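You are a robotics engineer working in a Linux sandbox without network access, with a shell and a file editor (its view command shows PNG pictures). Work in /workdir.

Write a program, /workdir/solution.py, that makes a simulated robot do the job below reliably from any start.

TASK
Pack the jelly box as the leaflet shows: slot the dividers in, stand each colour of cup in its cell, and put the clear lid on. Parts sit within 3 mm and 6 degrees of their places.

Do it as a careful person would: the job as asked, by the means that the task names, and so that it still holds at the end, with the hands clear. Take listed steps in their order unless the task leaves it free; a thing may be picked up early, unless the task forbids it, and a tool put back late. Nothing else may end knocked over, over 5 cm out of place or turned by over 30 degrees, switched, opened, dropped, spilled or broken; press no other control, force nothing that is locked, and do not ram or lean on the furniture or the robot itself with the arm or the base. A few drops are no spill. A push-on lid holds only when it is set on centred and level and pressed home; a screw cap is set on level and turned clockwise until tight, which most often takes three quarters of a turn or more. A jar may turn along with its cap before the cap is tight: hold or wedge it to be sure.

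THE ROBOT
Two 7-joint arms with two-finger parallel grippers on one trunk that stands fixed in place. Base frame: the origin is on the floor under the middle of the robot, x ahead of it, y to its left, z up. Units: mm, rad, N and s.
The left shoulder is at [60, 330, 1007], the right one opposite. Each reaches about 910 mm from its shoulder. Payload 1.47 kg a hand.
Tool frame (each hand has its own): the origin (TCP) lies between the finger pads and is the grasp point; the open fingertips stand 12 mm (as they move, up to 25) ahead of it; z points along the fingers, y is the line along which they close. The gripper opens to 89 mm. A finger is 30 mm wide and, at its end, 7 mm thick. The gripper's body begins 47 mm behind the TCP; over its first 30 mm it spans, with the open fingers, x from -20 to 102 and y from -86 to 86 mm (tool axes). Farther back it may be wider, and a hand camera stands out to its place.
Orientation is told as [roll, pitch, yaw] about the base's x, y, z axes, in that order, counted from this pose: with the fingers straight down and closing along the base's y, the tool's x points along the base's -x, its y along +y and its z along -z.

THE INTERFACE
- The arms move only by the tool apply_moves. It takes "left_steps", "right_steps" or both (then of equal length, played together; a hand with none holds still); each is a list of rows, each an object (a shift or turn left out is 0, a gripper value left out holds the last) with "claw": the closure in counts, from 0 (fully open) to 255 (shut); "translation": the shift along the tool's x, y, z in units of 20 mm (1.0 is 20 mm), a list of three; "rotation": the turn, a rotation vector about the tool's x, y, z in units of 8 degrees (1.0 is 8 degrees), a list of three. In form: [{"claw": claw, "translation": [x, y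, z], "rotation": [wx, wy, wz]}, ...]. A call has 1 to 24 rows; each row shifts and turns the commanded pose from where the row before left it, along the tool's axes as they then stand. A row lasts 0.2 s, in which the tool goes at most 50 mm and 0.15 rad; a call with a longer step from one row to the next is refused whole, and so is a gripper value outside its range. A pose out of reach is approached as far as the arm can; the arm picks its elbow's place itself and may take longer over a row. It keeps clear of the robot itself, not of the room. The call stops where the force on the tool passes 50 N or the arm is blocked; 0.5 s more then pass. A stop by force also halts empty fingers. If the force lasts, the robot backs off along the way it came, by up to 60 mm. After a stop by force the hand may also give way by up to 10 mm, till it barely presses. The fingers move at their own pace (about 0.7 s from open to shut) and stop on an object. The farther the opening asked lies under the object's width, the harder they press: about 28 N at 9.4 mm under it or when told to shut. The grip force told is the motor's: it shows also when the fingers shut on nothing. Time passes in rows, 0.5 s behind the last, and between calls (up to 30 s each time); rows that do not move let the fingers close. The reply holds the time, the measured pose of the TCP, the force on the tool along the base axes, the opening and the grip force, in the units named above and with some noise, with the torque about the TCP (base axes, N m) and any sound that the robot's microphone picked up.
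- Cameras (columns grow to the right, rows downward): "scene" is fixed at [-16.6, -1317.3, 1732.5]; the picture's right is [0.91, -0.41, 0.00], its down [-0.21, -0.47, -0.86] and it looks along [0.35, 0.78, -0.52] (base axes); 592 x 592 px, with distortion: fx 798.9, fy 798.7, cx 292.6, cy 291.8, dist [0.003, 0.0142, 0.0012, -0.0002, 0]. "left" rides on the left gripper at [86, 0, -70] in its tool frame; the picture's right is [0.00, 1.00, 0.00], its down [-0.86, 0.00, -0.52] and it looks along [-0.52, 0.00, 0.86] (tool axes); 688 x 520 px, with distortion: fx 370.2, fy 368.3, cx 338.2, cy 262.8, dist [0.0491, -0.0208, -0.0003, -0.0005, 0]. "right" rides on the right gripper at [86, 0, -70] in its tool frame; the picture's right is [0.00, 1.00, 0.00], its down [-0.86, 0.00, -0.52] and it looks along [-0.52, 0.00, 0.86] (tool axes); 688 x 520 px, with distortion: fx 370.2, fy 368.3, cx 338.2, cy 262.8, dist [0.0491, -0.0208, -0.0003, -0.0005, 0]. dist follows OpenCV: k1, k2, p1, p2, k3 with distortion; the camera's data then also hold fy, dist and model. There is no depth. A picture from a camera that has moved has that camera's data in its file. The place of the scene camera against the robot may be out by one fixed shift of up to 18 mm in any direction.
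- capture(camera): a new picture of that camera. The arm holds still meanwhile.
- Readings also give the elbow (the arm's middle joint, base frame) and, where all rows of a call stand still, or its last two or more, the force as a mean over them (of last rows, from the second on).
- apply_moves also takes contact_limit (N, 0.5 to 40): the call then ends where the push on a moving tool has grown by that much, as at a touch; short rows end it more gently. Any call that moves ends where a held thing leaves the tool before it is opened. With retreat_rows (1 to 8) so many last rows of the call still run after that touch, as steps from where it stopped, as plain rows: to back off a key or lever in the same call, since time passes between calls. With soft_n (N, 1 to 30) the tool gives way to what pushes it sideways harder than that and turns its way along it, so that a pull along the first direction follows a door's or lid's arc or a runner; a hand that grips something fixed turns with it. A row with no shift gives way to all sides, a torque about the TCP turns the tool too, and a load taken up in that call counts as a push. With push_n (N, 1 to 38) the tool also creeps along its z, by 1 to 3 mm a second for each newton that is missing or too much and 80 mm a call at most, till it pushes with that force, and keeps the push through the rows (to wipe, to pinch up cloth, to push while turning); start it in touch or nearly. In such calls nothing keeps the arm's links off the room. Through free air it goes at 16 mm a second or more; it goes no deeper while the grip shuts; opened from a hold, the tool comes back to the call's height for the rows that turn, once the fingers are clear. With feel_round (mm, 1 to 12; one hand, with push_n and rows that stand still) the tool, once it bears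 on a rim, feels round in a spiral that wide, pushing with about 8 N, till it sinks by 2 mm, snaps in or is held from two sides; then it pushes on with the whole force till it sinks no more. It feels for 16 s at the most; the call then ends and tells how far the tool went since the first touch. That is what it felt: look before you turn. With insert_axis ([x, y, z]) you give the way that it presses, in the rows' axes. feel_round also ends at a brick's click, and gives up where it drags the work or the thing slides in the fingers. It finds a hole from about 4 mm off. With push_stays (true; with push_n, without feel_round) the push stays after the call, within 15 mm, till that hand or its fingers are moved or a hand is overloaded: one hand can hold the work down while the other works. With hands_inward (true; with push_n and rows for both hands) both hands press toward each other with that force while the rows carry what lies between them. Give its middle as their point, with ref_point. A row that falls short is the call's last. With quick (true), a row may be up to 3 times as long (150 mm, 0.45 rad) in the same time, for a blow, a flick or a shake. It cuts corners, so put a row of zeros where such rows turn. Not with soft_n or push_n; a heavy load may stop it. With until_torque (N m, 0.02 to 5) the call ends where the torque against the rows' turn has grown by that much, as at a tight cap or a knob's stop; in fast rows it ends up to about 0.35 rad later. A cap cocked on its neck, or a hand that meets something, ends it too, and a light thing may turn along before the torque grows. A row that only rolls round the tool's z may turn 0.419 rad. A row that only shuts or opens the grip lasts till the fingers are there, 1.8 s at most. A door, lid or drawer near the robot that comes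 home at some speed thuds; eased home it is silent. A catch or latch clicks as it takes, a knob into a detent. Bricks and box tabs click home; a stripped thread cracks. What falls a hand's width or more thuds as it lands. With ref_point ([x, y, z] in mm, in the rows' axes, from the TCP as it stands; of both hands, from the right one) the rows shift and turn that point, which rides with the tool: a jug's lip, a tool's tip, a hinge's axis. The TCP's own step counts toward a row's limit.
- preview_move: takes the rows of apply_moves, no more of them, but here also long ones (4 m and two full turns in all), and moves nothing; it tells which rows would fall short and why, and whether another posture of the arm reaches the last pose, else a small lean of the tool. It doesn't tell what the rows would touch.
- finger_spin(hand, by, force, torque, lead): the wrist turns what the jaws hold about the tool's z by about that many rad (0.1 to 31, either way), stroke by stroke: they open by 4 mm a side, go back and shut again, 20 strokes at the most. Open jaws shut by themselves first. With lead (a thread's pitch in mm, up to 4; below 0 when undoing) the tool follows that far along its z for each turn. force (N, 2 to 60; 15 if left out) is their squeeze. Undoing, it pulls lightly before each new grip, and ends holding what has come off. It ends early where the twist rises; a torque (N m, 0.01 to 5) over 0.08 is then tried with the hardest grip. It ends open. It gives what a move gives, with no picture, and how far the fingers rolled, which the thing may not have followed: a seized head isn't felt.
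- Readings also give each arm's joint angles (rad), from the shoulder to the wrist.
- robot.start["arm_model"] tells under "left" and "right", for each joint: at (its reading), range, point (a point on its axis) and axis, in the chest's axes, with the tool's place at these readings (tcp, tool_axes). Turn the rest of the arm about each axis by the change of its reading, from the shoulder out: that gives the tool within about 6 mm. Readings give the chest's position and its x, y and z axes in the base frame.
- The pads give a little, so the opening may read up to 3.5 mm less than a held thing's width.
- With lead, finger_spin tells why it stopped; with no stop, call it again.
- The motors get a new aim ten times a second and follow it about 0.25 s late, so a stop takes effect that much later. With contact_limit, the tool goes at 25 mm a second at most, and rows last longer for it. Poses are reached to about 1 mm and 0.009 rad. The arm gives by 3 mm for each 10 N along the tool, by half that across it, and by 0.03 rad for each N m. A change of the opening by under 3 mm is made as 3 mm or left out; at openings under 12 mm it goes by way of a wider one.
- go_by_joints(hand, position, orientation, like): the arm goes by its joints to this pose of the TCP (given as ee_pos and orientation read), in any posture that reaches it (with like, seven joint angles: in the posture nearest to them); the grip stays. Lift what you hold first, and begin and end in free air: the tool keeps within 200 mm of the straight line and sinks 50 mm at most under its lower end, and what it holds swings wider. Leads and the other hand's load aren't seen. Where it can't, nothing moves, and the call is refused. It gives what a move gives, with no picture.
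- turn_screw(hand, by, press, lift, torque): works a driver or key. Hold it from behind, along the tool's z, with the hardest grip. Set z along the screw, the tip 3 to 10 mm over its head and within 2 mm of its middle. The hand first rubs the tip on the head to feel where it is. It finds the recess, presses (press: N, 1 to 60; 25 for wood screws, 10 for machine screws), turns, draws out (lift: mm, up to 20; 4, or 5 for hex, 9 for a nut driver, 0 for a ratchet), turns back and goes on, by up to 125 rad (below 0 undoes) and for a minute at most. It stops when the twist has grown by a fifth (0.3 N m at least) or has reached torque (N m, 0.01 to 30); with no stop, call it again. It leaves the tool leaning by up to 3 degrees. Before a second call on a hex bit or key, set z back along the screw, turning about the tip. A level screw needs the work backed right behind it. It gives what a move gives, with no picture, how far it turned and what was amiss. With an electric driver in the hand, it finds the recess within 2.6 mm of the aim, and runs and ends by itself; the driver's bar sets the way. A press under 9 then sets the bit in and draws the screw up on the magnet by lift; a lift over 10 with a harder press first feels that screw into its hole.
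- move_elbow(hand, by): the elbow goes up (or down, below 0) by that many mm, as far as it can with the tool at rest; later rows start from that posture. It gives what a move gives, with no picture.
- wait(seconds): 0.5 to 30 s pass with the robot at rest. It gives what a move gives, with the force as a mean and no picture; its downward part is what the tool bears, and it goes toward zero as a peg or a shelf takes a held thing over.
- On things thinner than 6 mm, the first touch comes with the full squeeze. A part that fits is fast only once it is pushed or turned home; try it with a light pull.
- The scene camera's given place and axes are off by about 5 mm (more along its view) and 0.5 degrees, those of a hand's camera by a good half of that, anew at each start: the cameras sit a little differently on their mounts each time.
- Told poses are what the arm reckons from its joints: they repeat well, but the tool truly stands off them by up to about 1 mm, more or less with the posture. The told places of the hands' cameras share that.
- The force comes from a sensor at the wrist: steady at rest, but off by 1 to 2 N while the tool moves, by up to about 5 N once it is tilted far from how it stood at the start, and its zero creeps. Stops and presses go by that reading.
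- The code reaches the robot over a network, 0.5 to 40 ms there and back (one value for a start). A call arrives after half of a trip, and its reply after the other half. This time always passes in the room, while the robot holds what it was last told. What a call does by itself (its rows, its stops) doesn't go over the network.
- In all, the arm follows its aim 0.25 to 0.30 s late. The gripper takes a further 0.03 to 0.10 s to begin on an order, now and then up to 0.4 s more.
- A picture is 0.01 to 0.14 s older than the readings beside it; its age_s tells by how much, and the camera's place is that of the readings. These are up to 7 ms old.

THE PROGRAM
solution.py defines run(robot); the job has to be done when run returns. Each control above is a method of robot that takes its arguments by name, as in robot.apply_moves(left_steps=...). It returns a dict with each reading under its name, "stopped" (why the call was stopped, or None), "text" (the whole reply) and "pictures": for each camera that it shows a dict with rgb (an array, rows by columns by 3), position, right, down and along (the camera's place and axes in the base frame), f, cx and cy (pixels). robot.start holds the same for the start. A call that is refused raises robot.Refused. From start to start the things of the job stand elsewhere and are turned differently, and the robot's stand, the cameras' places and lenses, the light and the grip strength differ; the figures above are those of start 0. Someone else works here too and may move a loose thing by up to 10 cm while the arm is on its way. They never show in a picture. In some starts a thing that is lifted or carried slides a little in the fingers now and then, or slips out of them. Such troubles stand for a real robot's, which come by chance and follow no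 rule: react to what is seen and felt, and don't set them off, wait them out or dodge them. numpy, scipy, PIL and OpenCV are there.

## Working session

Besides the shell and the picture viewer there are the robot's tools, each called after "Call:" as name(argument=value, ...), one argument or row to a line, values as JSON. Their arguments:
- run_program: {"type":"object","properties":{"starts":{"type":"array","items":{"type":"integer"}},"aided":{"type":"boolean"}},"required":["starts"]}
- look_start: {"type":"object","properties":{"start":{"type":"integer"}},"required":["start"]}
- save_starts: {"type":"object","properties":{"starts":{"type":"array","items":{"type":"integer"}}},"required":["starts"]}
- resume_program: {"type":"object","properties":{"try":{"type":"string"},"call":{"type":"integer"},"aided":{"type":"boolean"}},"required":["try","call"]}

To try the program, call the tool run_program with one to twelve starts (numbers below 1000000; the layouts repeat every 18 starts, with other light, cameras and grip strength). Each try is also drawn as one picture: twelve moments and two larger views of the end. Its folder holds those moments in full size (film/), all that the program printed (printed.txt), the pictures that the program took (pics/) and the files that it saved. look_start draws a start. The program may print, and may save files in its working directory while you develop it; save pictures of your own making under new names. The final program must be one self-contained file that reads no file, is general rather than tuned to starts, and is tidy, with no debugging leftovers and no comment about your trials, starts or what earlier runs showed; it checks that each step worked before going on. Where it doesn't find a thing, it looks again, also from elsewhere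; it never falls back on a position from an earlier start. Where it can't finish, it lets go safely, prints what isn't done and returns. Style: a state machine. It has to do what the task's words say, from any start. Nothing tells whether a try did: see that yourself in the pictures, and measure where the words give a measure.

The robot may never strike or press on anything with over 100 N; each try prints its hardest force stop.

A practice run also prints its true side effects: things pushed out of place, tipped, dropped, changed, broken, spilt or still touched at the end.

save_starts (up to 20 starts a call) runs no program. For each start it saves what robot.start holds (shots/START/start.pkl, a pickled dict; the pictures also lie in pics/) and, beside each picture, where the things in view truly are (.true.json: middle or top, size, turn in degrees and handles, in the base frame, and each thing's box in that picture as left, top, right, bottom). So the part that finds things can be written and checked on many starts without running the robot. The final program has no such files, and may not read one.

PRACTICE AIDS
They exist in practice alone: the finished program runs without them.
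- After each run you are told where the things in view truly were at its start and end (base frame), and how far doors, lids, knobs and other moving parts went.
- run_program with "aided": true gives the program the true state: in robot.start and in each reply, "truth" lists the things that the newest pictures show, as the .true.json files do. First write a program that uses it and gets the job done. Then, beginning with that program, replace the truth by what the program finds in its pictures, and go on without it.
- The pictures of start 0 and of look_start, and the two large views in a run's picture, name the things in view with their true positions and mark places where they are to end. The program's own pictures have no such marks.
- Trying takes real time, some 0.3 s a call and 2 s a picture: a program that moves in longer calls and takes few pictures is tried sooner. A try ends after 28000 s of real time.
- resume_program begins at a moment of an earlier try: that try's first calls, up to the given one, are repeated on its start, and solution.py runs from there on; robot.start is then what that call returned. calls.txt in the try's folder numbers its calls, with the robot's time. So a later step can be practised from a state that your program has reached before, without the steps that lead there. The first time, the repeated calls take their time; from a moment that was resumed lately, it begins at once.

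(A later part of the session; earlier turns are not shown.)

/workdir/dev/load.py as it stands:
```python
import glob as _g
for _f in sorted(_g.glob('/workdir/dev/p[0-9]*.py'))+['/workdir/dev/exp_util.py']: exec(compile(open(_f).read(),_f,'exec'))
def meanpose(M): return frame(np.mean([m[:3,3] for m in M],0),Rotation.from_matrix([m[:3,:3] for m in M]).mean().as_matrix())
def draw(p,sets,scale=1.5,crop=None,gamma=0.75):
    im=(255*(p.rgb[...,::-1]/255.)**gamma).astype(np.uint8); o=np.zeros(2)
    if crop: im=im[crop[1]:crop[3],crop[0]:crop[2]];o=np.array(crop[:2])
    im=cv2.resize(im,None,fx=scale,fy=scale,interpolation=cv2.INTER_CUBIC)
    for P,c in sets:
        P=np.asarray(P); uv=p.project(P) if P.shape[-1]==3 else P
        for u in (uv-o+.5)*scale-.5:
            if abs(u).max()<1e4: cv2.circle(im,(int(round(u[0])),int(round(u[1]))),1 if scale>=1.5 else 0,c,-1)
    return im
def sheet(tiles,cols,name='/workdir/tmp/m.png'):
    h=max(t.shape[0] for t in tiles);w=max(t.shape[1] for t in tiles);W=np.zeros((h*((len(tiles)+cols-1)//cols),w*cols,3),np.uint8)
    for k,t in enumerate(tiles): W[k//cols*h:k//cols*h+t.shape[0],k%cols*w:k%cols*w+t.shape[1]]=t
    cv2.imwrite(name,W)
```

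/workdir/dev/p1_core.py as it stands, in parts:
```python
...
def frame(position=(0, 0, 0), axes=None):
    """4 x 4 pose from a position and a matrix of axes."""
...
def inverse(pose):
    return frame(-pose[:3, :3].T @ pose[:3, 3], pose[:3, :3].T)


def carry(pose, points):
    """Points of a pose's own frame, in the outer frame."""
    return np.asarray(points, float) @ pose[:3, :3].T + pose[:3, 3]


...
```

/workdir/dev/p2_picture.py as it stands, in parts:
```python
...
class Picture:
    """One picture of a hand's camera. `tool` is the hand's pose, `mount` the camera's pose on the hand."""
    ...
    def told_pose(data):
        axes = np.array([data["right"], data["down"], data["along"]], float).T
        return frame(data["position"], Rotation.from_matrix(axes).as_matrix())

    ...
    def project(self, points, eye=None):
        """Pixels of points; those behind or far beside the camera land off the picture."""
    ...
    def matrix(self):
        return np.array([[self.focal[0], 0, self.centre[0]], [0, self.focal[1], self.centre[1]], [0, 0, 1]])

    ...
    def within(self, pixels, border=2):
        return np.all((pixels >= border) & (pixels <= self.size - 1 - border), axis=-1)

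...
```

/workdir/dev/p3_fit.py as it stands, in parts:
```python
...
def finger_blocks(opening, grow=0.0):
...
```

View /workdir/tmp/m.png

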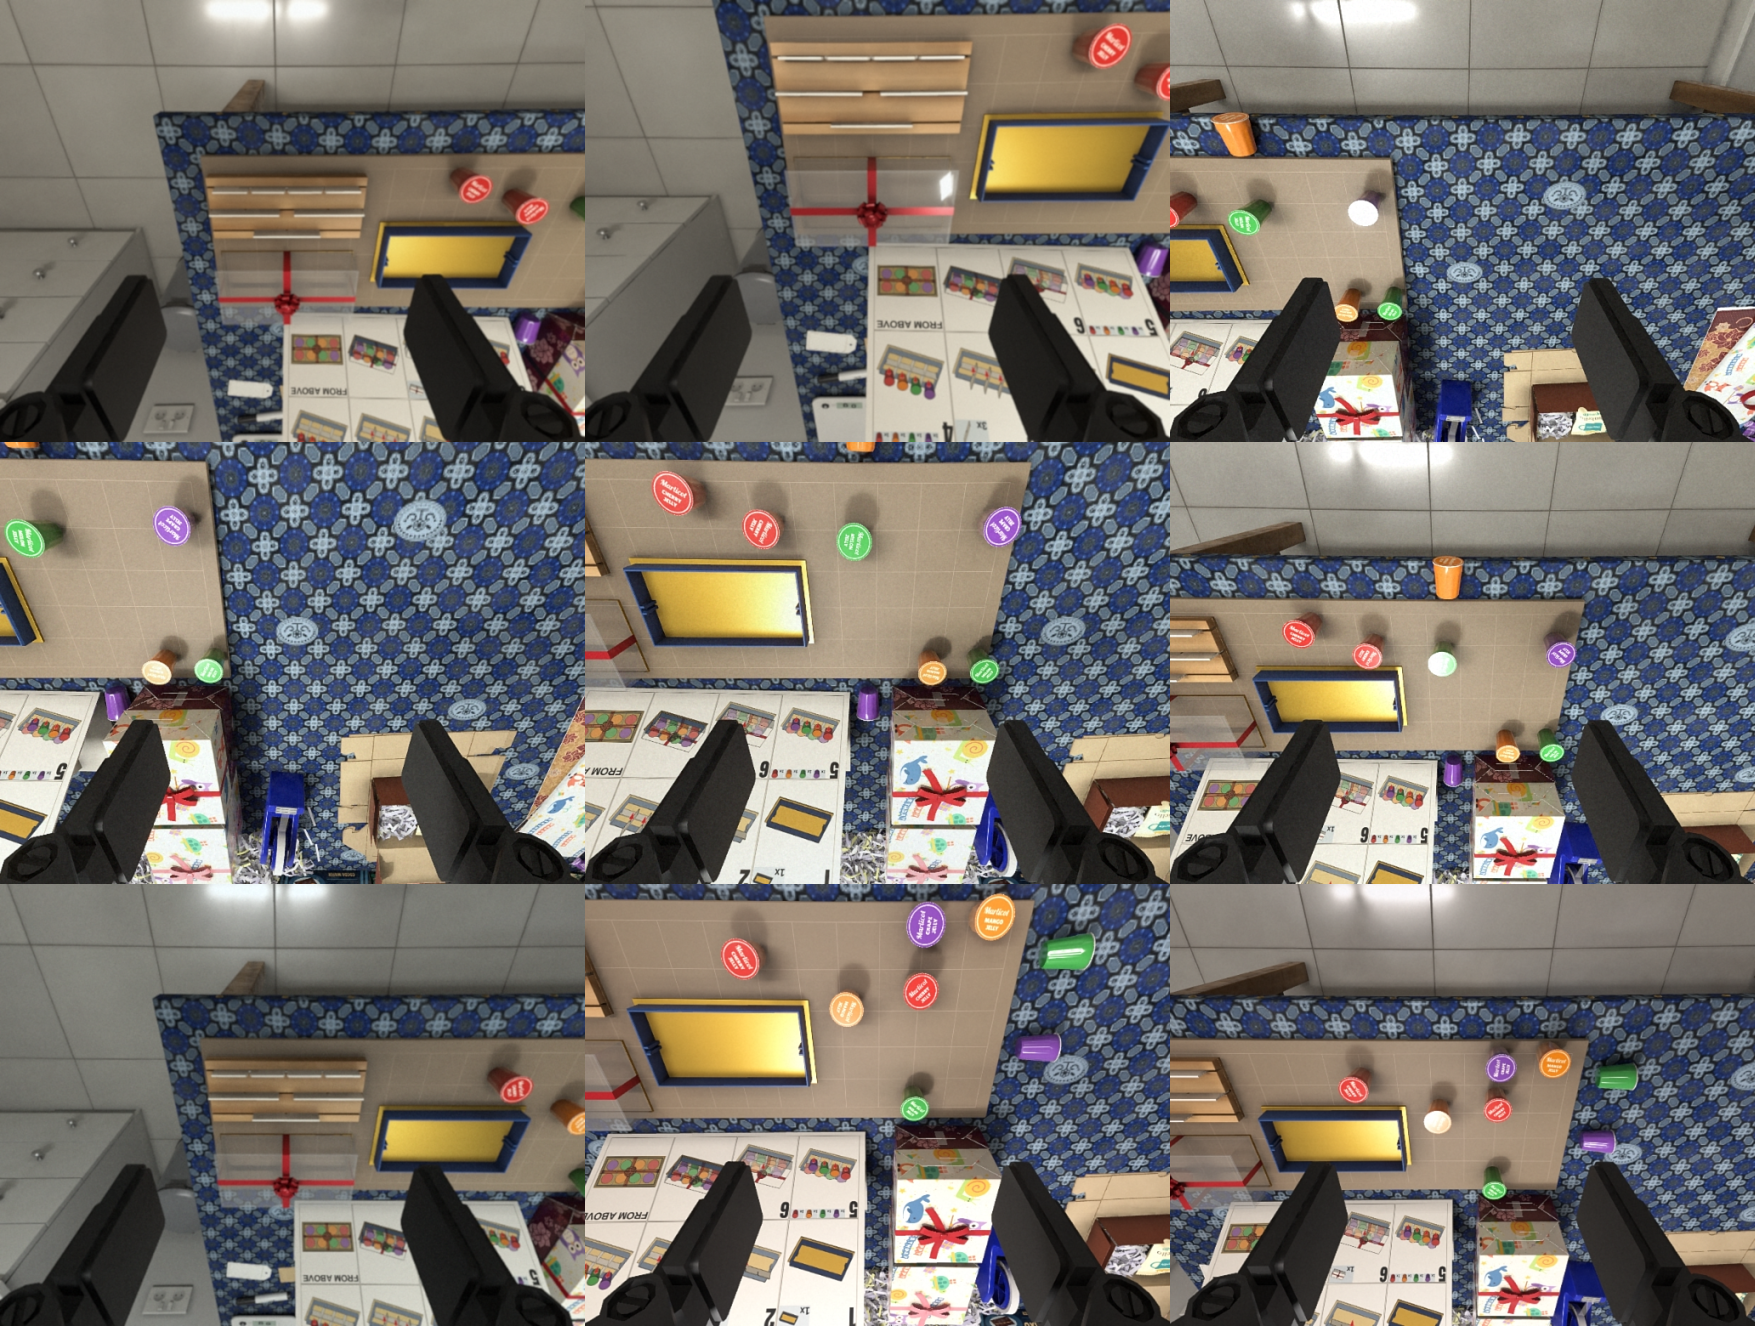

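```bash
cd /workdir; cat > dev/p4_stereo.py <<'E'


# ---------------------------------------------------------------- heights from pairs of pictures

class DepthMap:
    """Depth from two pictures taken a step apart along the picture's rows."""

    def __init__(self, first, second):
        self.picture = first
        step = inverse(second.eye) @ first.eye
        size = tuple(int(n) for n in first.size)
        turn_a, turn_b, lens_a, lens_b, _, _, _ = cv2.stereoRectify(
            first.matrix(), first.dist, second.matrix(), second.dist, size,
            step[:3, :3].copy(), step[:3, 3].copy(), alpha=0)
        images, fingers = [], []
        for picture, axes, lens in ((first, turn_a, lens_a), (second, turn_b, lens_b)):
            u, v = cv2.initUndistortRectifyMap(picture.matrix(), picture.dist, axes, lens, size, cv2.CV_32FC1)
            images.append(cv2.copyMakeBorder(cv2.remap(picture.rgb, u, v, cv2.INTER_LINEAR), 0, 0, 112, 0, 0))
            fingers.append(cv2.remap(finger_mask(picture), u, v, cv2.INTER_NEAREST) > 0)
        matcher = cv2.StereoSGBM_create(0, 112, 5, 600, 2400, 1, 31, 12, 150, 1, cv2.STEREO_SGBM_MODE_HH)
        shift = matcher.compute(*images)[:, 112:] / 16.0
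        rows, columns = np.indices(shift.shape)
        other = np.round(columns - shift).astype(int)
        valid = (shift > 5) & (other > 2) & ~fingers[0] & ~fingers[1][rows, np.clip(other, 0, size[0] - 1)]
        self.focal, self.centre = lens_a[0, 0], lens_a[:2, 2]
        self.depth = np.where(valid, abs(lens_b[0, 3]) / np.maximum(shift, 1), np.nan)
        self.unturn = frame(axes=turn_a.T)

    def points(self):
        rows, columns = np.nonzero(np.isfinite(self.depth))
        depth = self.depth[rows, columns]
        local = np.c_[(np.c_[columns, rows] - self.centre) / self.focal * depth[:, None], depth]
        return carry(self.picture.eye @ self.unturn, local[::2])

    def lead(self, points):
        """How far each point stands in front of what this map sees there (nan where it sees nothing)."""
        local = carry(inverse(self.picture.eye @ self.unturn), points)
        pixels = np.round(local[:, :2] / np.maximum(local[:, 2:], 1) * self.focal + self.centre).astype(int)
        inside = self.picture.within(pixels, 0)
        lead = np.full(len(points), np.nan)
        lead[inside] = self.depth[pixels[inside, 1], pixels[inside, 0]] - local[inside, 2]
        return lead


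def finger_mask(picture):
    mask = np.zeros(picture.rgb.shape[:2], np.uint8)
    corners = np.array(np.meshgrid([-1, 1], [-1, 1], [-1, 1])).reshape(3, -1).T
    for middle, half in finger_blocks(picture.opening, 5.0):
        pixels = picture.project(carry(picture.tool @ middle, corners * half))
        cv2.fillConvexPoly(mask, cv2.convexHull(pixels.astype(np.int32)), 1)
    return mask


def table_level(points):
    """The commonest height among points within the arms' reach."""
    heights = points[(points[:, 2] > 400) & (points[:, 0] < 1000), 2]
    counts, edges = np.histogram(heights, np.arange(400, 1100, 2))
    return edges[ndimage.gaussian_filter1d(counts.astype(float), 3).argmax()] + 1


def agreed_points(maps):
    """The points of all depth maps that another map confirms and that few see through."""
    kept = []
    for one in maps:
        points = one.points()
        leads = np.array([other.lead(points) for other in maps if other is not one])
        confirmed, refuted = (np.abs(leads) < 10).sum(0), (leads > 25).sum(0)
        kept.append(points[confirmed > refuted])
    return np.vstack(kept)
E
cat >> dev/load.py <<'E'
NOMINAL=frame((86,0,-70),np.array([[0,1,0],[-0.856,0,-0.517],[-0.517,0,0.856]]).T)
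NOMINAL[:3,:3]=Rotation.from_matrix(NOMINAL[:3,:3]).as_matrix()
def loadrun(run):
    L=pickle.load(open(f'/workdir/runs/{run}/log.pkl','rb'))
    M={h:meanpose([inverse(l['told'])@Picture.told_pose(l['pic']) for l in L if l['hand']==h]) for h in set(l['hand'] for l in L)-{'scene'}}
    for l in L:
        if l['hand']!='scene': l['P']=Picture(l['pic'],l['told'],M[l['hand']],l['opening'])
    return L
def truth_of(s):
    import json
    seen={}
    for c in ('scene','left','right'):
        for t in json.load(open(f'/workdir/shots/{s%18}/pics/000_{c}.true.json'))['things']: seen[(t['name'],tuple(t['centre']))]=t
    return list(seen.values())
E
cat > tmp/b.py <<'E'
exec(open('/workdir/dev/load.py').read())
import time
T=[]
for s in (7,14,3,2):
    L=[l['P'] for l in loadrun(f'006_start{s}') if l['name']=='survey']
    t=time.time();maps=[DepthMap(L[i],L[i+1]) for i in range(0,16,2)];t1=time.time()
    P=agreed_points(maps);print(t1-t,time.time()-t1,len(P),[table_level(m.points()) for m in maps],table_level(P))
    H=np.full((240,340),0.)
    ij=((P[:,:2]-[200,-600])/4).astype(int);k=(ij>=0).all(1)&(ij<H.shape).all(1)
    np.maximum.at(H,(ij[k,0],ij[k,1]),P[k,2])
    im=cv2.applyColorMap(np.clip((H-740)*255/300,0,255).astype(np.uint8),cv2.COLORMAP_TURBO);im[H<700]=0
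    T.append(cv2.resize(im,None,fx=2.5,fy=2.5,interpolation=cv2.INTER_NEAREST))
sheet(T,2)
E
python3 tmp/b.py
```

```text
2.946704387664795 0.5950779914855957 523007 [np.int64(759), np.int64(765), np.int64(763), np.int64(769), np.int64(759), np.int64(757), np.int64(765), np.int64(757)] 761
2.878293037414551 0.6796936988830566 441233 [np.int64(769), np.int64(765), np.int64(763), np.int64(763), np.int64(761), np.int64(759), np.int64(769), np.int64(765)] 765
3.1639535427093506 0.7150623798370361 541094 [np.int64(765), np.int64(759), np.int64(769), np.int64(767), np.int64(757), np.int64(757), np.int64(761), np.int64(757)] 761
3.0064034461975098 0.6509101390838623 453119 [np.int64(761), np.int64(769), np.int64(765), np.int64(761), np.int64(765), np.int64(765), np.int64(765), np.int64(763)] 765
```

View /workdir/tmp/m.png

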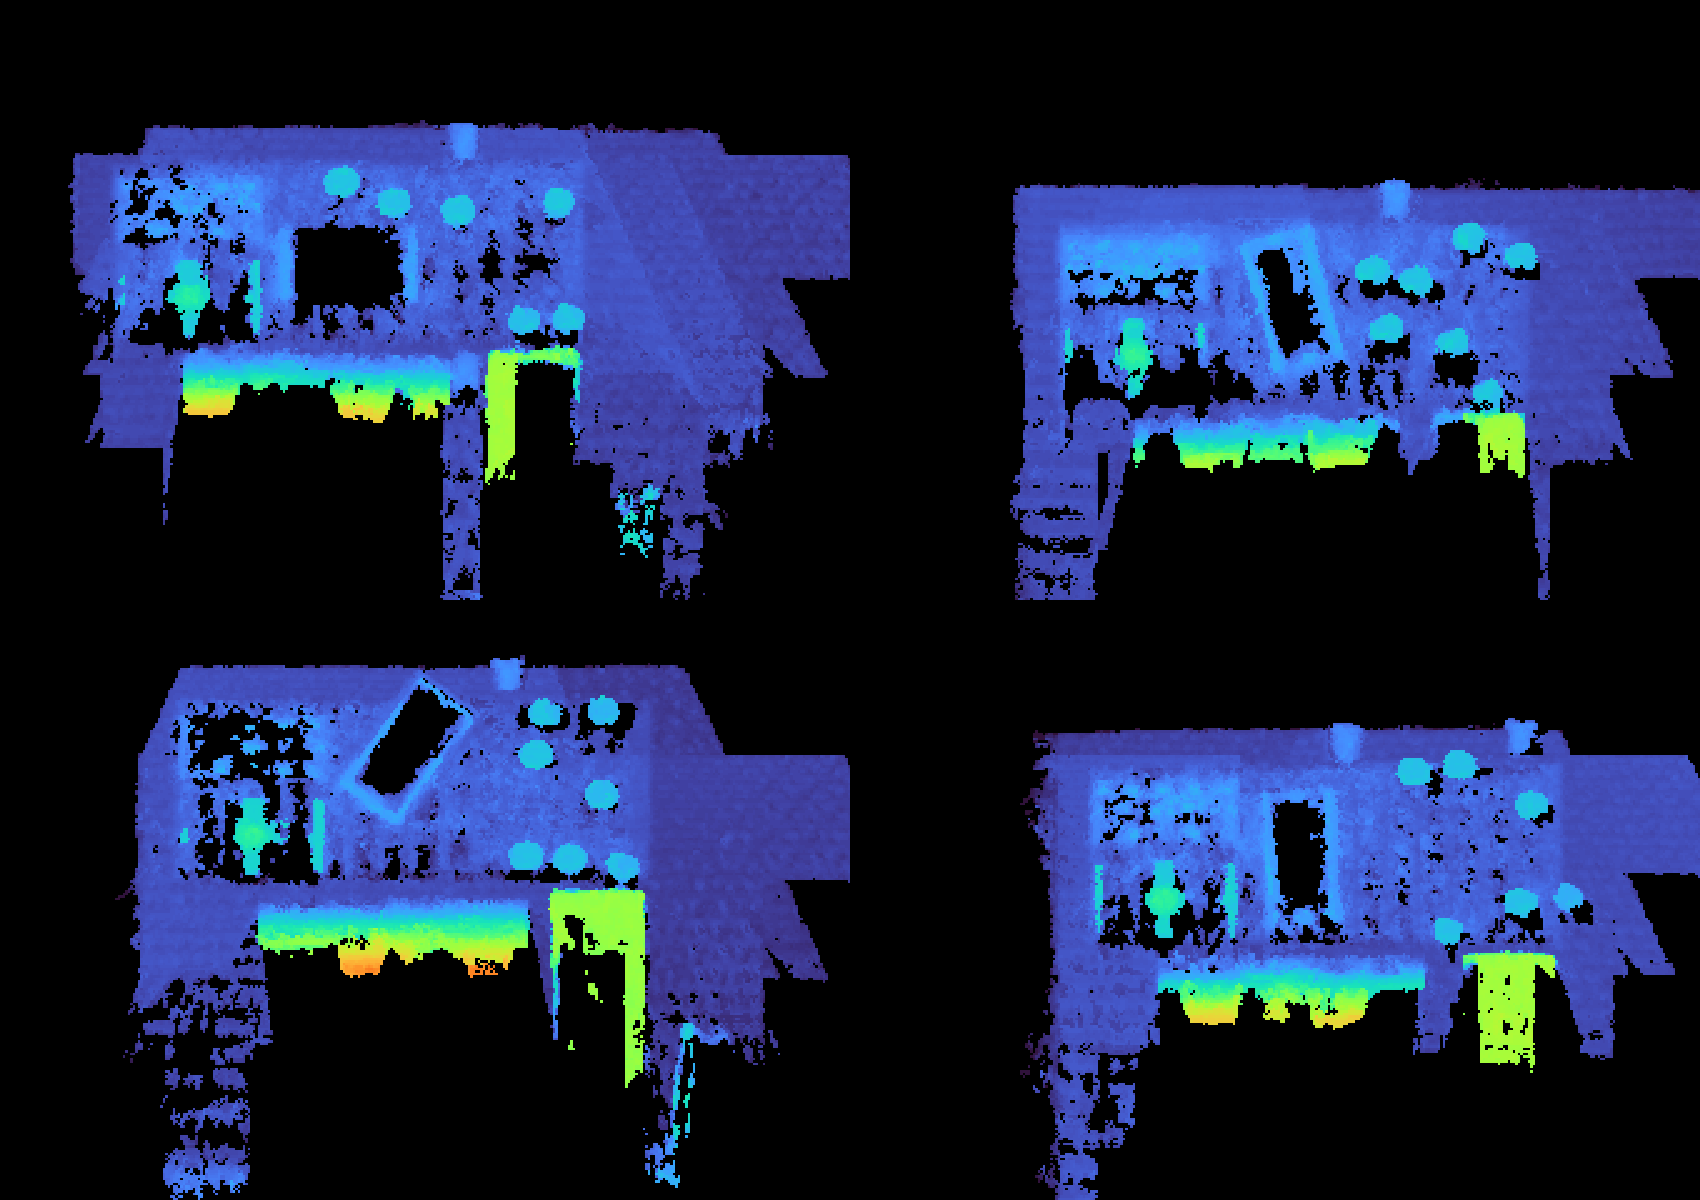

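```bash
cd /workdir && ls dev tmp runs && cat dev/p1_core.py
```

```text
dev:
base.py
exp_util.py
load.py
mont.py
p1_core.py
p2_picture.py
p3_fit.py
p4_stereo.py
show.py

runs:
002_start3
003_start0
004_start0
005_start0
006_start12
006_start14
006_start16
006_start2
006_start3
006_start7

tmp:
a.py
all.txt
b.py
cal_cam_left.pkl
cal_cam_right.pkl
cal_told_left.pkl
cal_told_right.pkl
e1.py
e2.py
e3.py
lf.png
lf.py
m.png
m2.png
scene_a.png
scene_b.png
import cv2
import numpy as np
from scipy import ndimage
from scipy.spatial.transform import Rotation

UP = np.array([0.0, 0.0, 1.0])
TOOL_DOWN = np.diag([-1.0, 1.0, -1.0])


# ---------------------------------------------------------------- rigid poses

def turn(vector):
    """Rotation matrix of a rotation vector."""
    return Rotation.from_rotvec(np.array(vector, float)).as_matrix()


def turn_vector(matrix):
    return Rotation.from_matrix(matrix).as_rotvec()


def frame(position=(0, 0, 0), axes=None):
    """4 x 4 pose from a position and a matrix of axes."""
    pose = np.eye(4)
    pose[:3, 3] = position
    if axes is not None:
        pose[:3, :3] = axes
    return pose


def flat(x, y, z, yaw=0.0):
    """Pose of a thing that stands level."""
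    return frame((x, y, z), turn(UP * yaw))


def inverse(pose):
    return frame(-pose[:3, :3].T @ pose[:3, 3], pose[:3, :3].T)


def carry(pose, points):
    """Points of a pose's own frame, in the outer frame."""
    return np.asarray(points, float) @ pose[:3, :3].T + pose[:3, 3]


def shifted(pose, by):
    return frame(pose[:3, 3] + by, pose[:3, :3])


def twist(six):
    """Pose from a shift and a rotation vector."""
    return frame(six[:3], turn(six[3:6]))


def yaw_of(pose):
    return np.arctan2(pose[1, 0], pose[0, 0])


def wrap(angle, period=2 * np.pi):
    return (angle + period / 2) % period - period / 2


def gap_between(a, b):
    """Distance (mm) and angle (rad) between two poses."""
    return np.linalg.norm(a[:3, 3] - b[:3, 3]), np.linalg.norm(turn_vector(a[:3, :3].T @ b[:3, :3]))


def pointing(yaw, lean=0.0):
    """Tool axes: fingers down, turned by yaw, leaning so that the camera's side rises (lean > 0)."""
    return turn(UP * yaw) @ turn([0, lean, 0]) @ TOOL_DOWN


# ---------------------------------------------------------------- the arm's joints

class Linkage:
    """Forward and inverse kinematics of one arm, for many postures at once."""

    def __init__(self, model, chest):
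        self.zero = np.array(model["at"])
        self.low, self.high = np.array(model["range"]).T
        self.points = carry(chest, model["point"])
        self.axes = np.array(model["axis"]) @ chest[:3, :3].T
        self.axes /= np.linalg.norm(self.axes, axis=1, keepdims=True)
        self.tool = chest @ frame(model["tcp"], Rotation.from_matrix(np.array(model["tool_axes"]).T).as_matrix())
        self.cross = np.array([np.cross(np.eye(3), axis) for axis in self.axes])
        self.shoulder = self.points[0]

    def forward(self, joints):
        """Tool poses, and each joint's point and axis."""
        joints = np.atleast_2d(joints)
        count = len(joints)
        axes, origin = np.tile(np.eye(3), (count, 1, 1)), np.zeros((count, 3))
        points, lines = np.zeros((count, 7, 3)), np.zeros((count, 7, 3))
        for j in range(7):
            points[:, j] = axes @ self.points[j] + origin
            lines[:, j] = axes @ self.axes[j]
            angle = (joints[:, j] - self.zero[j])[:, None, None]
            k = self.cross[j]
            axes = axes @ (np.eye(3) + np.sin(angle) * k + (1 - np.cos(angle)) * (k @ k))
            origin = points[:, j] - axes @ self.points[j]
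        poses = np.tile(np.eye(4), (count, 1, 1))
        poses[:, :3, :3] = axes @ self.tool[:3, :3]
        poses[:, :3, 3] = axes @ self.tool[:3, 3] + origin
        return poses, points, lines

    def solve(self, poses, seeds=None, margin=0.15):
        """Elbow-up postures for tool poses, and whether each reaches its pose."""
        poses = np.array(poses).reshape(-1, 4, 4)
        joints = self._seeds(poses) if seeds is None else np.array(np.broadcast_to(seeds, (len(poses), 7)))
        low, high = self.low + margin, self.high - margin
        low[3] = 0.55
        for step in range(30):
            error, jacobian = self._error(joints, poses)
            pull = np.zeros_like(joints)
            if seeds is None and step < 20:
                pull[:, 2] = -0.3 * joints[:, 2]
            for _ in range(2):
                rest = error - np.einsum("nij,nj->ni", jacobian, pull)
                normal = jacobian @ jacobian.transpose(0, 2, 1) + 25.0 * np.eye(6)
                change = pull + np.einsum("nij,ni->nj", jacobian, np.linalg.solve(normal, rest[..., None])[..., 0])
                pinned = ((joints <= low) & (change < 0)) | ((joints >= high) & (change > 0))
                if not pinned.any():
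                    break
                jacobian = jacobian * ~pinned[:, None, :]
            change /= np.maximum(1.0, np.abs(change).max(1, keepdims=True) / 0.4)
            joints = np.clip(joints + change, low, high)
        return joints, np.linalg.norm(self._error(joints, poses)[0], axis=1) < 1.0

    def _error(self, joints, poses):
        now, points, lines = self.forward(joints)
        spin = turn_vector(poses[:, :3, :3] @ now[:, :3, :3].transpose(0, 2, 1))
        error = np.hstack([poses[:, :3, 3] - now[:, :3, 3], 200.0 * spin])
        jacobian = np.concatenate([np.cross(lines, now[:, None, :3, 3] - points), 200.0 * lines], axis=2)
        return error, jacobian.transpose(0, 2, 1)

    def _seeds(self, poses):
        wrist = poses[:, :3, 3] - 247.0 * poses[:, :3, 2] - self.shoulder
        joints = np.tile([0.0, 0.2, 0.0, 1.7, 0.0, 1.25, 0.0], (len(poses), 1))
        joints[:, 0] = self.axes[0, 2] * np.arctan2(wrist[:, 1], wrist[:, 0])
        now, _, lines = self.forward(joints)
        have, want = now[:, :3, 1], poses[:, :3, 1]
        joints[:, 6] = np.arctan2(np.sum(np.cross(have, want) * lines[:, 6], 1), np.sum(have * want, 1))
        return joints
```

```bash
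cd /workdir && cat dev/p2_picture.py dev/p3_fit.py dev/p4_stereo.py
```

```text
# ---------------------------------------------------------------- pictures

class Picture:
    """One picture of a hand's camera. `tool` is the hand's pose, `mount` the camera's pose on the hand."""

    def __init__(self, data, tool, mount, opening):
        self.rgb = np.asarray(data["rgb"])[..., :3]
        self.focal = np.array([data["f"], data.get("fy", data["f"])], float)
        self.centre = np.array([data["cx"], data["cy"]], float)
        self.dist = np.array(data.get("dist", np.zeros(5)), float)
        self.size = np.array(self.rgb.shape[1::-1])
        self.tool, self.mount, self.opening = tool, mount, opening
        self.smooth = cv2.GaussianBlur(self.rgb.astype(np.float32), (0, 0), 0.7)

    @staticmethod
    def told_pose(data):
        axes = np.array([data["right"], data["down"], data["along"]], float).T
        return frame(data["position"], Rotation.from_matrix(axes).as_matrix())

    @property
    def eye(self):
        return self.tool @ self.mount

    def project(self, points, eye=None):
        """Pixels of points; those behind or far beside the camera land off the picture."""
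        local = carry(inverse(self.eye if eye is None else eye), points)
        depth = np.maximum(local[..., 2], 1e-3)
        x, y = np.clip(local[..., 0] / depth, -1.5, 1.5), np.clip(local[..., 1] / depth, -1.5, 1.5)
        k1, k2, p1, p2, k3 = self.dist
        r = x * x + y * y
        gain = 1 + r * (k1 + r * (k2 + r * k3))
        u = x * gain + 2 * p1 * x * y + p2 * (r + 2 * x * x)
        v = y * gain + p1 * (r + 2 * y * y) + 2 * p2 * x * y
        pixels = np.stack([u, v], -1) * self.focal + self.centre
        pixels[local[..., 2] < 5] = -1e4
        return pixels

    def matrix(self):
        return np.array([[self.focal[0], 0, self.centre[0]], [0, self.focal[1], self.centre[1]], [0, 0, 1]])

    def rays(self, pixels):
        ideal = cv2.undistortPoints(np.array(pixels, float).reshape(-1, 1, 2), self.matrix(), self.dist)[:, 0]
        return np.c_[ideal, np.ones(len(ideal))] @ self.eye[:3, :3].T

    def on_level(self, pixels, z):
        """Where the pixels' rays meet the level z."""
        rays, origin = self.rays(pixels), self.eye[:3, 3]
        return origin + rays * ((z - origin[2]) / rays[:, 2])[:, None]

    def within(self, pixels, border=2):
        return np.all((pixels >= border) & (pixels <= self.size - 1 - border), axis=-1)

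    def colours(self, pixels, image=None):
        """Interpolated values at pixels (an array of any shape that ends in 2)."""
        image = self.smooth if image is None else image
        spots = np.asarray(pixels, np.float32).reshape(-1, 2)
        padded = np.zeros((len(spots) // 512 * 512 + 512, 2), np.float32)
        padded[:len(spots)] = spots
        values = cv2.remap(image, padded.reshape(-1, 512, 2), None, cv2.INTER_LINEAR, borderMode=cv2.BORDER_REPLICATE)
        return values.reshape(-1, *image.shape[2:])[:len(spots)].reshape(pixels.shape[:-1] + image.shape[2:])


# ---------------------------------------------------------------- fitting outlines to pictures

def block(x, y, z, pose=None):
    """A solid block from its three spans: (pose of its middle, half sizes)."""
    spans = np.array([x, y, z], float)
    return (np.eye(4) if pose is None else pose) @ frame(spans.mean(1)), np.abs(spans[:, 1] - spans[:, 0]) / 2


def placed(pose, blocks):
    return [(pose @ middle, half) for middle, half in blocks]


def behind(blocks, eye, points, through=False):
    """Which points are hidden from the eye by a block (through: or have one behind them)."""
    hit = np.zeros(len(points), bool)
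    for middle, half in blocks:
        back = inverse(middle)
        start = carry(back, eye)
        way = carry(back, points) - start
        way[np.abs(way) < 1e-9] = 1e-9
        one, two = (-half - start) / way, (half - start) / way
        enter, leave = np.minimum(one, two).max(1), np.maximum(one, two).min(1)
        hit |= (enter < leave) & (leave > 0) & (through | (enter < 0.995))
    return hit


def block_outline(blocks, eye, spacing=4.0):
    """Points, tangents and outward directions along the common silhouette of some blocks."""
    points, tangents, outward = [], [], []
    for middle, half in blocks:
        local = carry(inverse(middle), eye)
        for along in range(3):
            i, j = (along + 1) % 3, (along + 2) % 3
            count = max(2, int(2 * half[along] / spacing))
            for si, sj in ((1, 1), (1, -1), (-1, 1), (-1, -1)):
                if (si * local[i] > half[i]) == (sj * local[j] > half[j]):
                    continue
                edge, out = np.zeros((count, 3)), np.zeros(3)
                edge[:, along] = ((np.arange(count) + 0.5) / count * 2 - 1) * half[along]
                edge[:, i], edge[:, j], out[i], out[j] = si * half[i], sj * half[j], si, sj
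                points.append(carry(middle, edge))
                tangents.append(np.tile(middle[:3, along], (count, 1)))
                outward.append(np.tile(middle[:3, :3] @ out, (count, 1)))
    points, tangents, outward = np.vstack(points), np.vstack(tangents), np.vstack(outward)
    aside = np.cross(points - eye, tangents)
    aside *= (np.sign(np.sum(aside * outward, 1)) / (np.linalg.norm(aside, axis=1) + 1e-9))[:, None]
    free = ~behind(blocks, eye, points + 0.1 * aside, True) & ~behind(blocks, eye, points + 1.5 * aside, True)
    return points[free], tangents[free], aside[free]


def ratio(colours, upper, lower):
    """Logarithm of the ratio of two colour channels: it stays the same in light and shade."""
    return np.log((colours[..., upper] + 12.0) / (colours[..., lower] + 12.0))


def find_edges(picture, points, tangents, outward, cue, reach):
    """Looks across each outline point for the fall of the cue. Gives pixels, normals, seen and found."""
    pixels = picture.project(points)
    normals = (picture.project(points + 0.2 * tangents) - pixels)[:, ::-1] * [1, -1]
    normals /= np.linalg.norm(normals, axis=1, keepdims=True) + 1e-9
    normals *= np.sign(np.sum(normals * (picture.project(points + 0.2 * outward) - pixels), 1))[:, None]
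    seen = picture.within(pixels, 5)

    def profile(offsets):
        return picture.colours(pixels[:, None] + normals[:, None] * offsets[..., None])

    steps = np.arange(-reach - 1.5, reach + 1.6, 0.5)
    values = cue(profile(np.tile(steps, (len(pixels), 1))))
    fall = values[:, :-6] - values[:, 6:]
    best = (fall * (1 - 0.4 * (steps[3:-3] / reach) ** 2)).argmax(1)
    found = seen & (fall[np.arange(len(best)), best] > 0.12)
    offset = steps[3:-3][best]
    for _ in range(2):
        colours = profile(offset[:, None] + np.linspace(-2, 2, 9))
        step = colours[:, 0] - colours[:, -1]
        share = np.einsum("nkc,nc->nk", colours - colours[:, -1:], step) / (np.sum(step * step, 1)[:, None] + 1e-6)
        offset = offset + np.clip((share.sum(1) - 4.5) / 2, -1, 1)
    return pixels + normals * offset[:, None], normals, seen, found


class Fit:
    """A fitted pose, with the number of outline points in view and the share that lie on an edge."""

    def __init__(self, pose, seen=0, share=0.0):
        self.pose, self.seen, self.share = pose, seen, share

    def good(self, share=0.6, seen=30):
        return self.share >= share and self.seen >= seen


def fit_outline(pictures, outline, cue, pose, slack, reaches, hiding=(), mount_slack=None):
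    """Moves a pose till its outline lies on the pictures' edges.

    slack: how far each of the six freedoms may plausibly be off (mm, degrees; 0 holds it).
    mount_slack: the same for the camera's mount, which is then corrected in the pictures."""
    slack = np.r_[slack, np.zeros(6) if mount_slack is None else mount_slack, 1.0].astype(float)
    slack[[3, 4, 5, 9, 10, 11]] *= np.pi / 180
    free = np.flatnonzero(slack)
    mounts = [picture.mount for picture in pictures]
    state = np.zeros(13)

    def misses(values, matches):
        now, tweak = pose @ twist(values), twist(values[6:])
        return np.concatenate([
            np.sum((picture.project(carry(now, points), picture.tool @ mount @ tweak) - pixels) * normals, 1)
            for picture, mount, (points, pixels, normals) in zip(pictures, mounts, matches)]) + values[12]

    for reach in reaches:
        now, matches, seen = pose @ twist(state), [], 0
        for picture in pictures:
            eye = picture.eye[:3, 3]
            points, tangents, outward = outline(carry(inverse(now), eye))
            covers = list(hiding) + placed(picture.tool, finger_blocks(picture.opening, 1.0 + reach / 4))
            clear = ~behind(covers, eye, carry(now, points))
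            if not clear.any():
                matches.append((np.zeros((0, 3)), np.zeros((0, 2)), np.zeros((0, 2))))
                continue
            points, axes = points[clear], now[:3, :3].T
            pixels, normals, in_view, found = find_edges(
                picture, carry(now, points), tangents[clear] @ axes, outward[clear] @ axes, cue, reach)
            matches.append((points[found], pixels[found], normals[found]))
            seen += int(in_view.sum())
        miss = misses(state, matches)
        if len(miss) < 8:
            return Fit(now, seen)
        slopes = np.stack([(misses(state + 1e-3 * slack * (np.arange(13) == k), matches) - miss) * 1e3 for k in free], 1)
        change = np.zeros(len(free))
        for scale in np.geomspace(reach / 2, max(reach / 8, 0.4), 6):
            weights = 1 / (1 + ((miss + slopes @ change) / scale) ** 2) ** 2 / (3 * scale) ** 2
            normal = slopes.T @ (slopes * weights[:, None]) + np.eye(len(free))
            change = -np.linalg.solve(normal, slopes.T @ (weights * miss) + state[free] / slack[free])
        state[free] += change * slack[free]
        for picture, mount in zip(pictures, mounts):
            picture.mount = mount @ twist(state[6:])
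    result = Fit(pose @ twist(state), seen, np.sum(np.abs(misses(state, matches)) < 1.2) / max(seen, 1))
    result.state = state; result.matches = matches; result.miss = misses(state, matches)  # DEV
    return result


# ---------------------------------------------------------------- the hand's shape

def tip_reach(opening):
    """How far the fingertips stand ahead of the TCP: they swing forward as they close."""
    return np.sqrt(55.0 ** 2 - (opening / 2 - 9.0) ** 2) - 30.0


def finger_blocks(opening, grow=0.0):
    tip, inner = tip_reach(opening), opening / 2
    blocks = []
    for side in (-1, 1):
        blocks.append(block((-15 - grow, 15 + grow), (side * (inner - grow), side * (inner + 7 + grow)),
                            (tip - 40, tip + grow)))
        blocks.append(block((-15 - grow, 15 + grow), (side * (inner - grow), side * (inner + 14 + grow)),
                            (tip - 52, tip - 18 + grow)))
        blocks.append(block((-19 - grow, 19 + grow), (side * min(inner, 10), side * (max(inner, 25) + 30 + grow)),
                            (-70, tip - 44 + grow)))
    return blocks


# ---------------------------------------------------------------- heights from pairs of pictures

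class DepthMap:
    """Depth from two pictures taken a step apart along the picture's rows."""

    def __init__(self, first, second):
        self.picture = first
        step = inverse(second.eye) @ first.eye
        size = tuple(int(n) for n in first.size)
        turn_a, turn_b, lens_a, lens_b, _, _, _ = cv2.stereoRectify(
            first.matrix(), first.dist, second.matrix(), second.dist, size,
            step[:3, :3].copy(), step[:3, 3].copy(), alpha=0)
        images, fingers = [], []
        for picture, axes, lens in ((first, turn_a, lens_a), (second, turn_b, lens_b)):
            u, v = cv2.initUndistortRectifyMap(picture.matrix(), picture.dist, axes, lens, size, cv2.CV_32FC1)
            images.append(cv2.copyMakeBorder(cv2.remap(picture.rgb, u, v, cv2.INTER_LINEAR), 0, 0, 112, 0, 0))
            fingers.append(cv2.remap(finger_mask(picture), u, v, cv2.INTER_NEAREST) > 0)
        matcher = cv2.StereoSGBM_create(0, 112, 5, 600, 2400, 1, 31, 12, 150, 1, cv2.STEREO_SGBM_MODE_HH)
        shift = matcher.compute(*images)[:, 112:] / 16.0
        rows, columns = np.indices(shift.shape)
        other = np.round(columns - shift).astype(int)
        valid = (shift > 5) & (other > 2) & ~fingers[0] & ~fingers[1][rows, np.clip(other, 0, size[0] - 1)]
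        self.focal, self.centre = lens_a[0, 0], lens_a[:2, 2]
        self.depth = np.where(valid, abs(lens_b[0, 3]) / np.maximum(shift, 1), np.nan)
        self.unturn = frame(axes=turn_a.T)

    def points(self):
        rows, columns = np.nonzero(np.isfinite(self.depth))
        depth = self.depth[rows, columns]
        local = np.c_[(np.c_[columns, rows] - self.centre) / self.focal * depth[:, None], depth]
        return carry(self.picture.eye @ self.unturn, local[::2])

    def lead(self, points):
        """How far each point stands in front of what this map sees there (nan where it sees nothing)."""
        local = carry(inverse(self.picture.eye @ self.unturn), points)
        pixels = np.round(local[:, :2] / np.maximum(local[:, 2:], 1) * self.focal + self.centre).astype(int)
        inside = self.picture.within(pixels, 0)
        lead = np.full(len(points), np.nan)
        lead[inside] = self.depth[pixels[inside, 1], pixels[inside, 0]] - local[inside, 2]
        return lead


def finger_mask(picture):
    mask = np.zeros(picture.rgb.shape[:2], np.uint8)
    corners = np.array(np.meshgrid([-1, 1], [-1, 1], [-1, 1])).reshape(3, -1).T
    for middle, half in finger_blocks(picture.opening, 5.0):
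        pixels = picture.project(carry(picture.tool @ middle, corners * half))
        cv2.fillConvexPoly(mask, cv2.convexHull(pixels.astype(np.int32)), 1)
    return mask


def table_level(points):
    """The commonest height among points within the arms' reach."""
    heights = points[(points[:, 2] > 400) & (points[:, 0] < 1000), 2]
    counts, edges = np.histogram(heights, np.arange(400, 1100, 2))
    return edges[ndimage.gaussian_filter1d(counts.astype(float), 3).argmax()] + 1


def agreed_points(maps):
    """The points of all depth maps that another map confirms and that few see through."""
    kept = []
    for one in maps:
        points = one.points()
        leads = np.array([other.lead(points) for other in maps if other is not one])
        confirmed, refuted = (np.abs(leads) < 10).sum(0), (leads > 25).sum(0)
        kept.append(points[confirmed > refuted])
    return np.vstack(kept)
```

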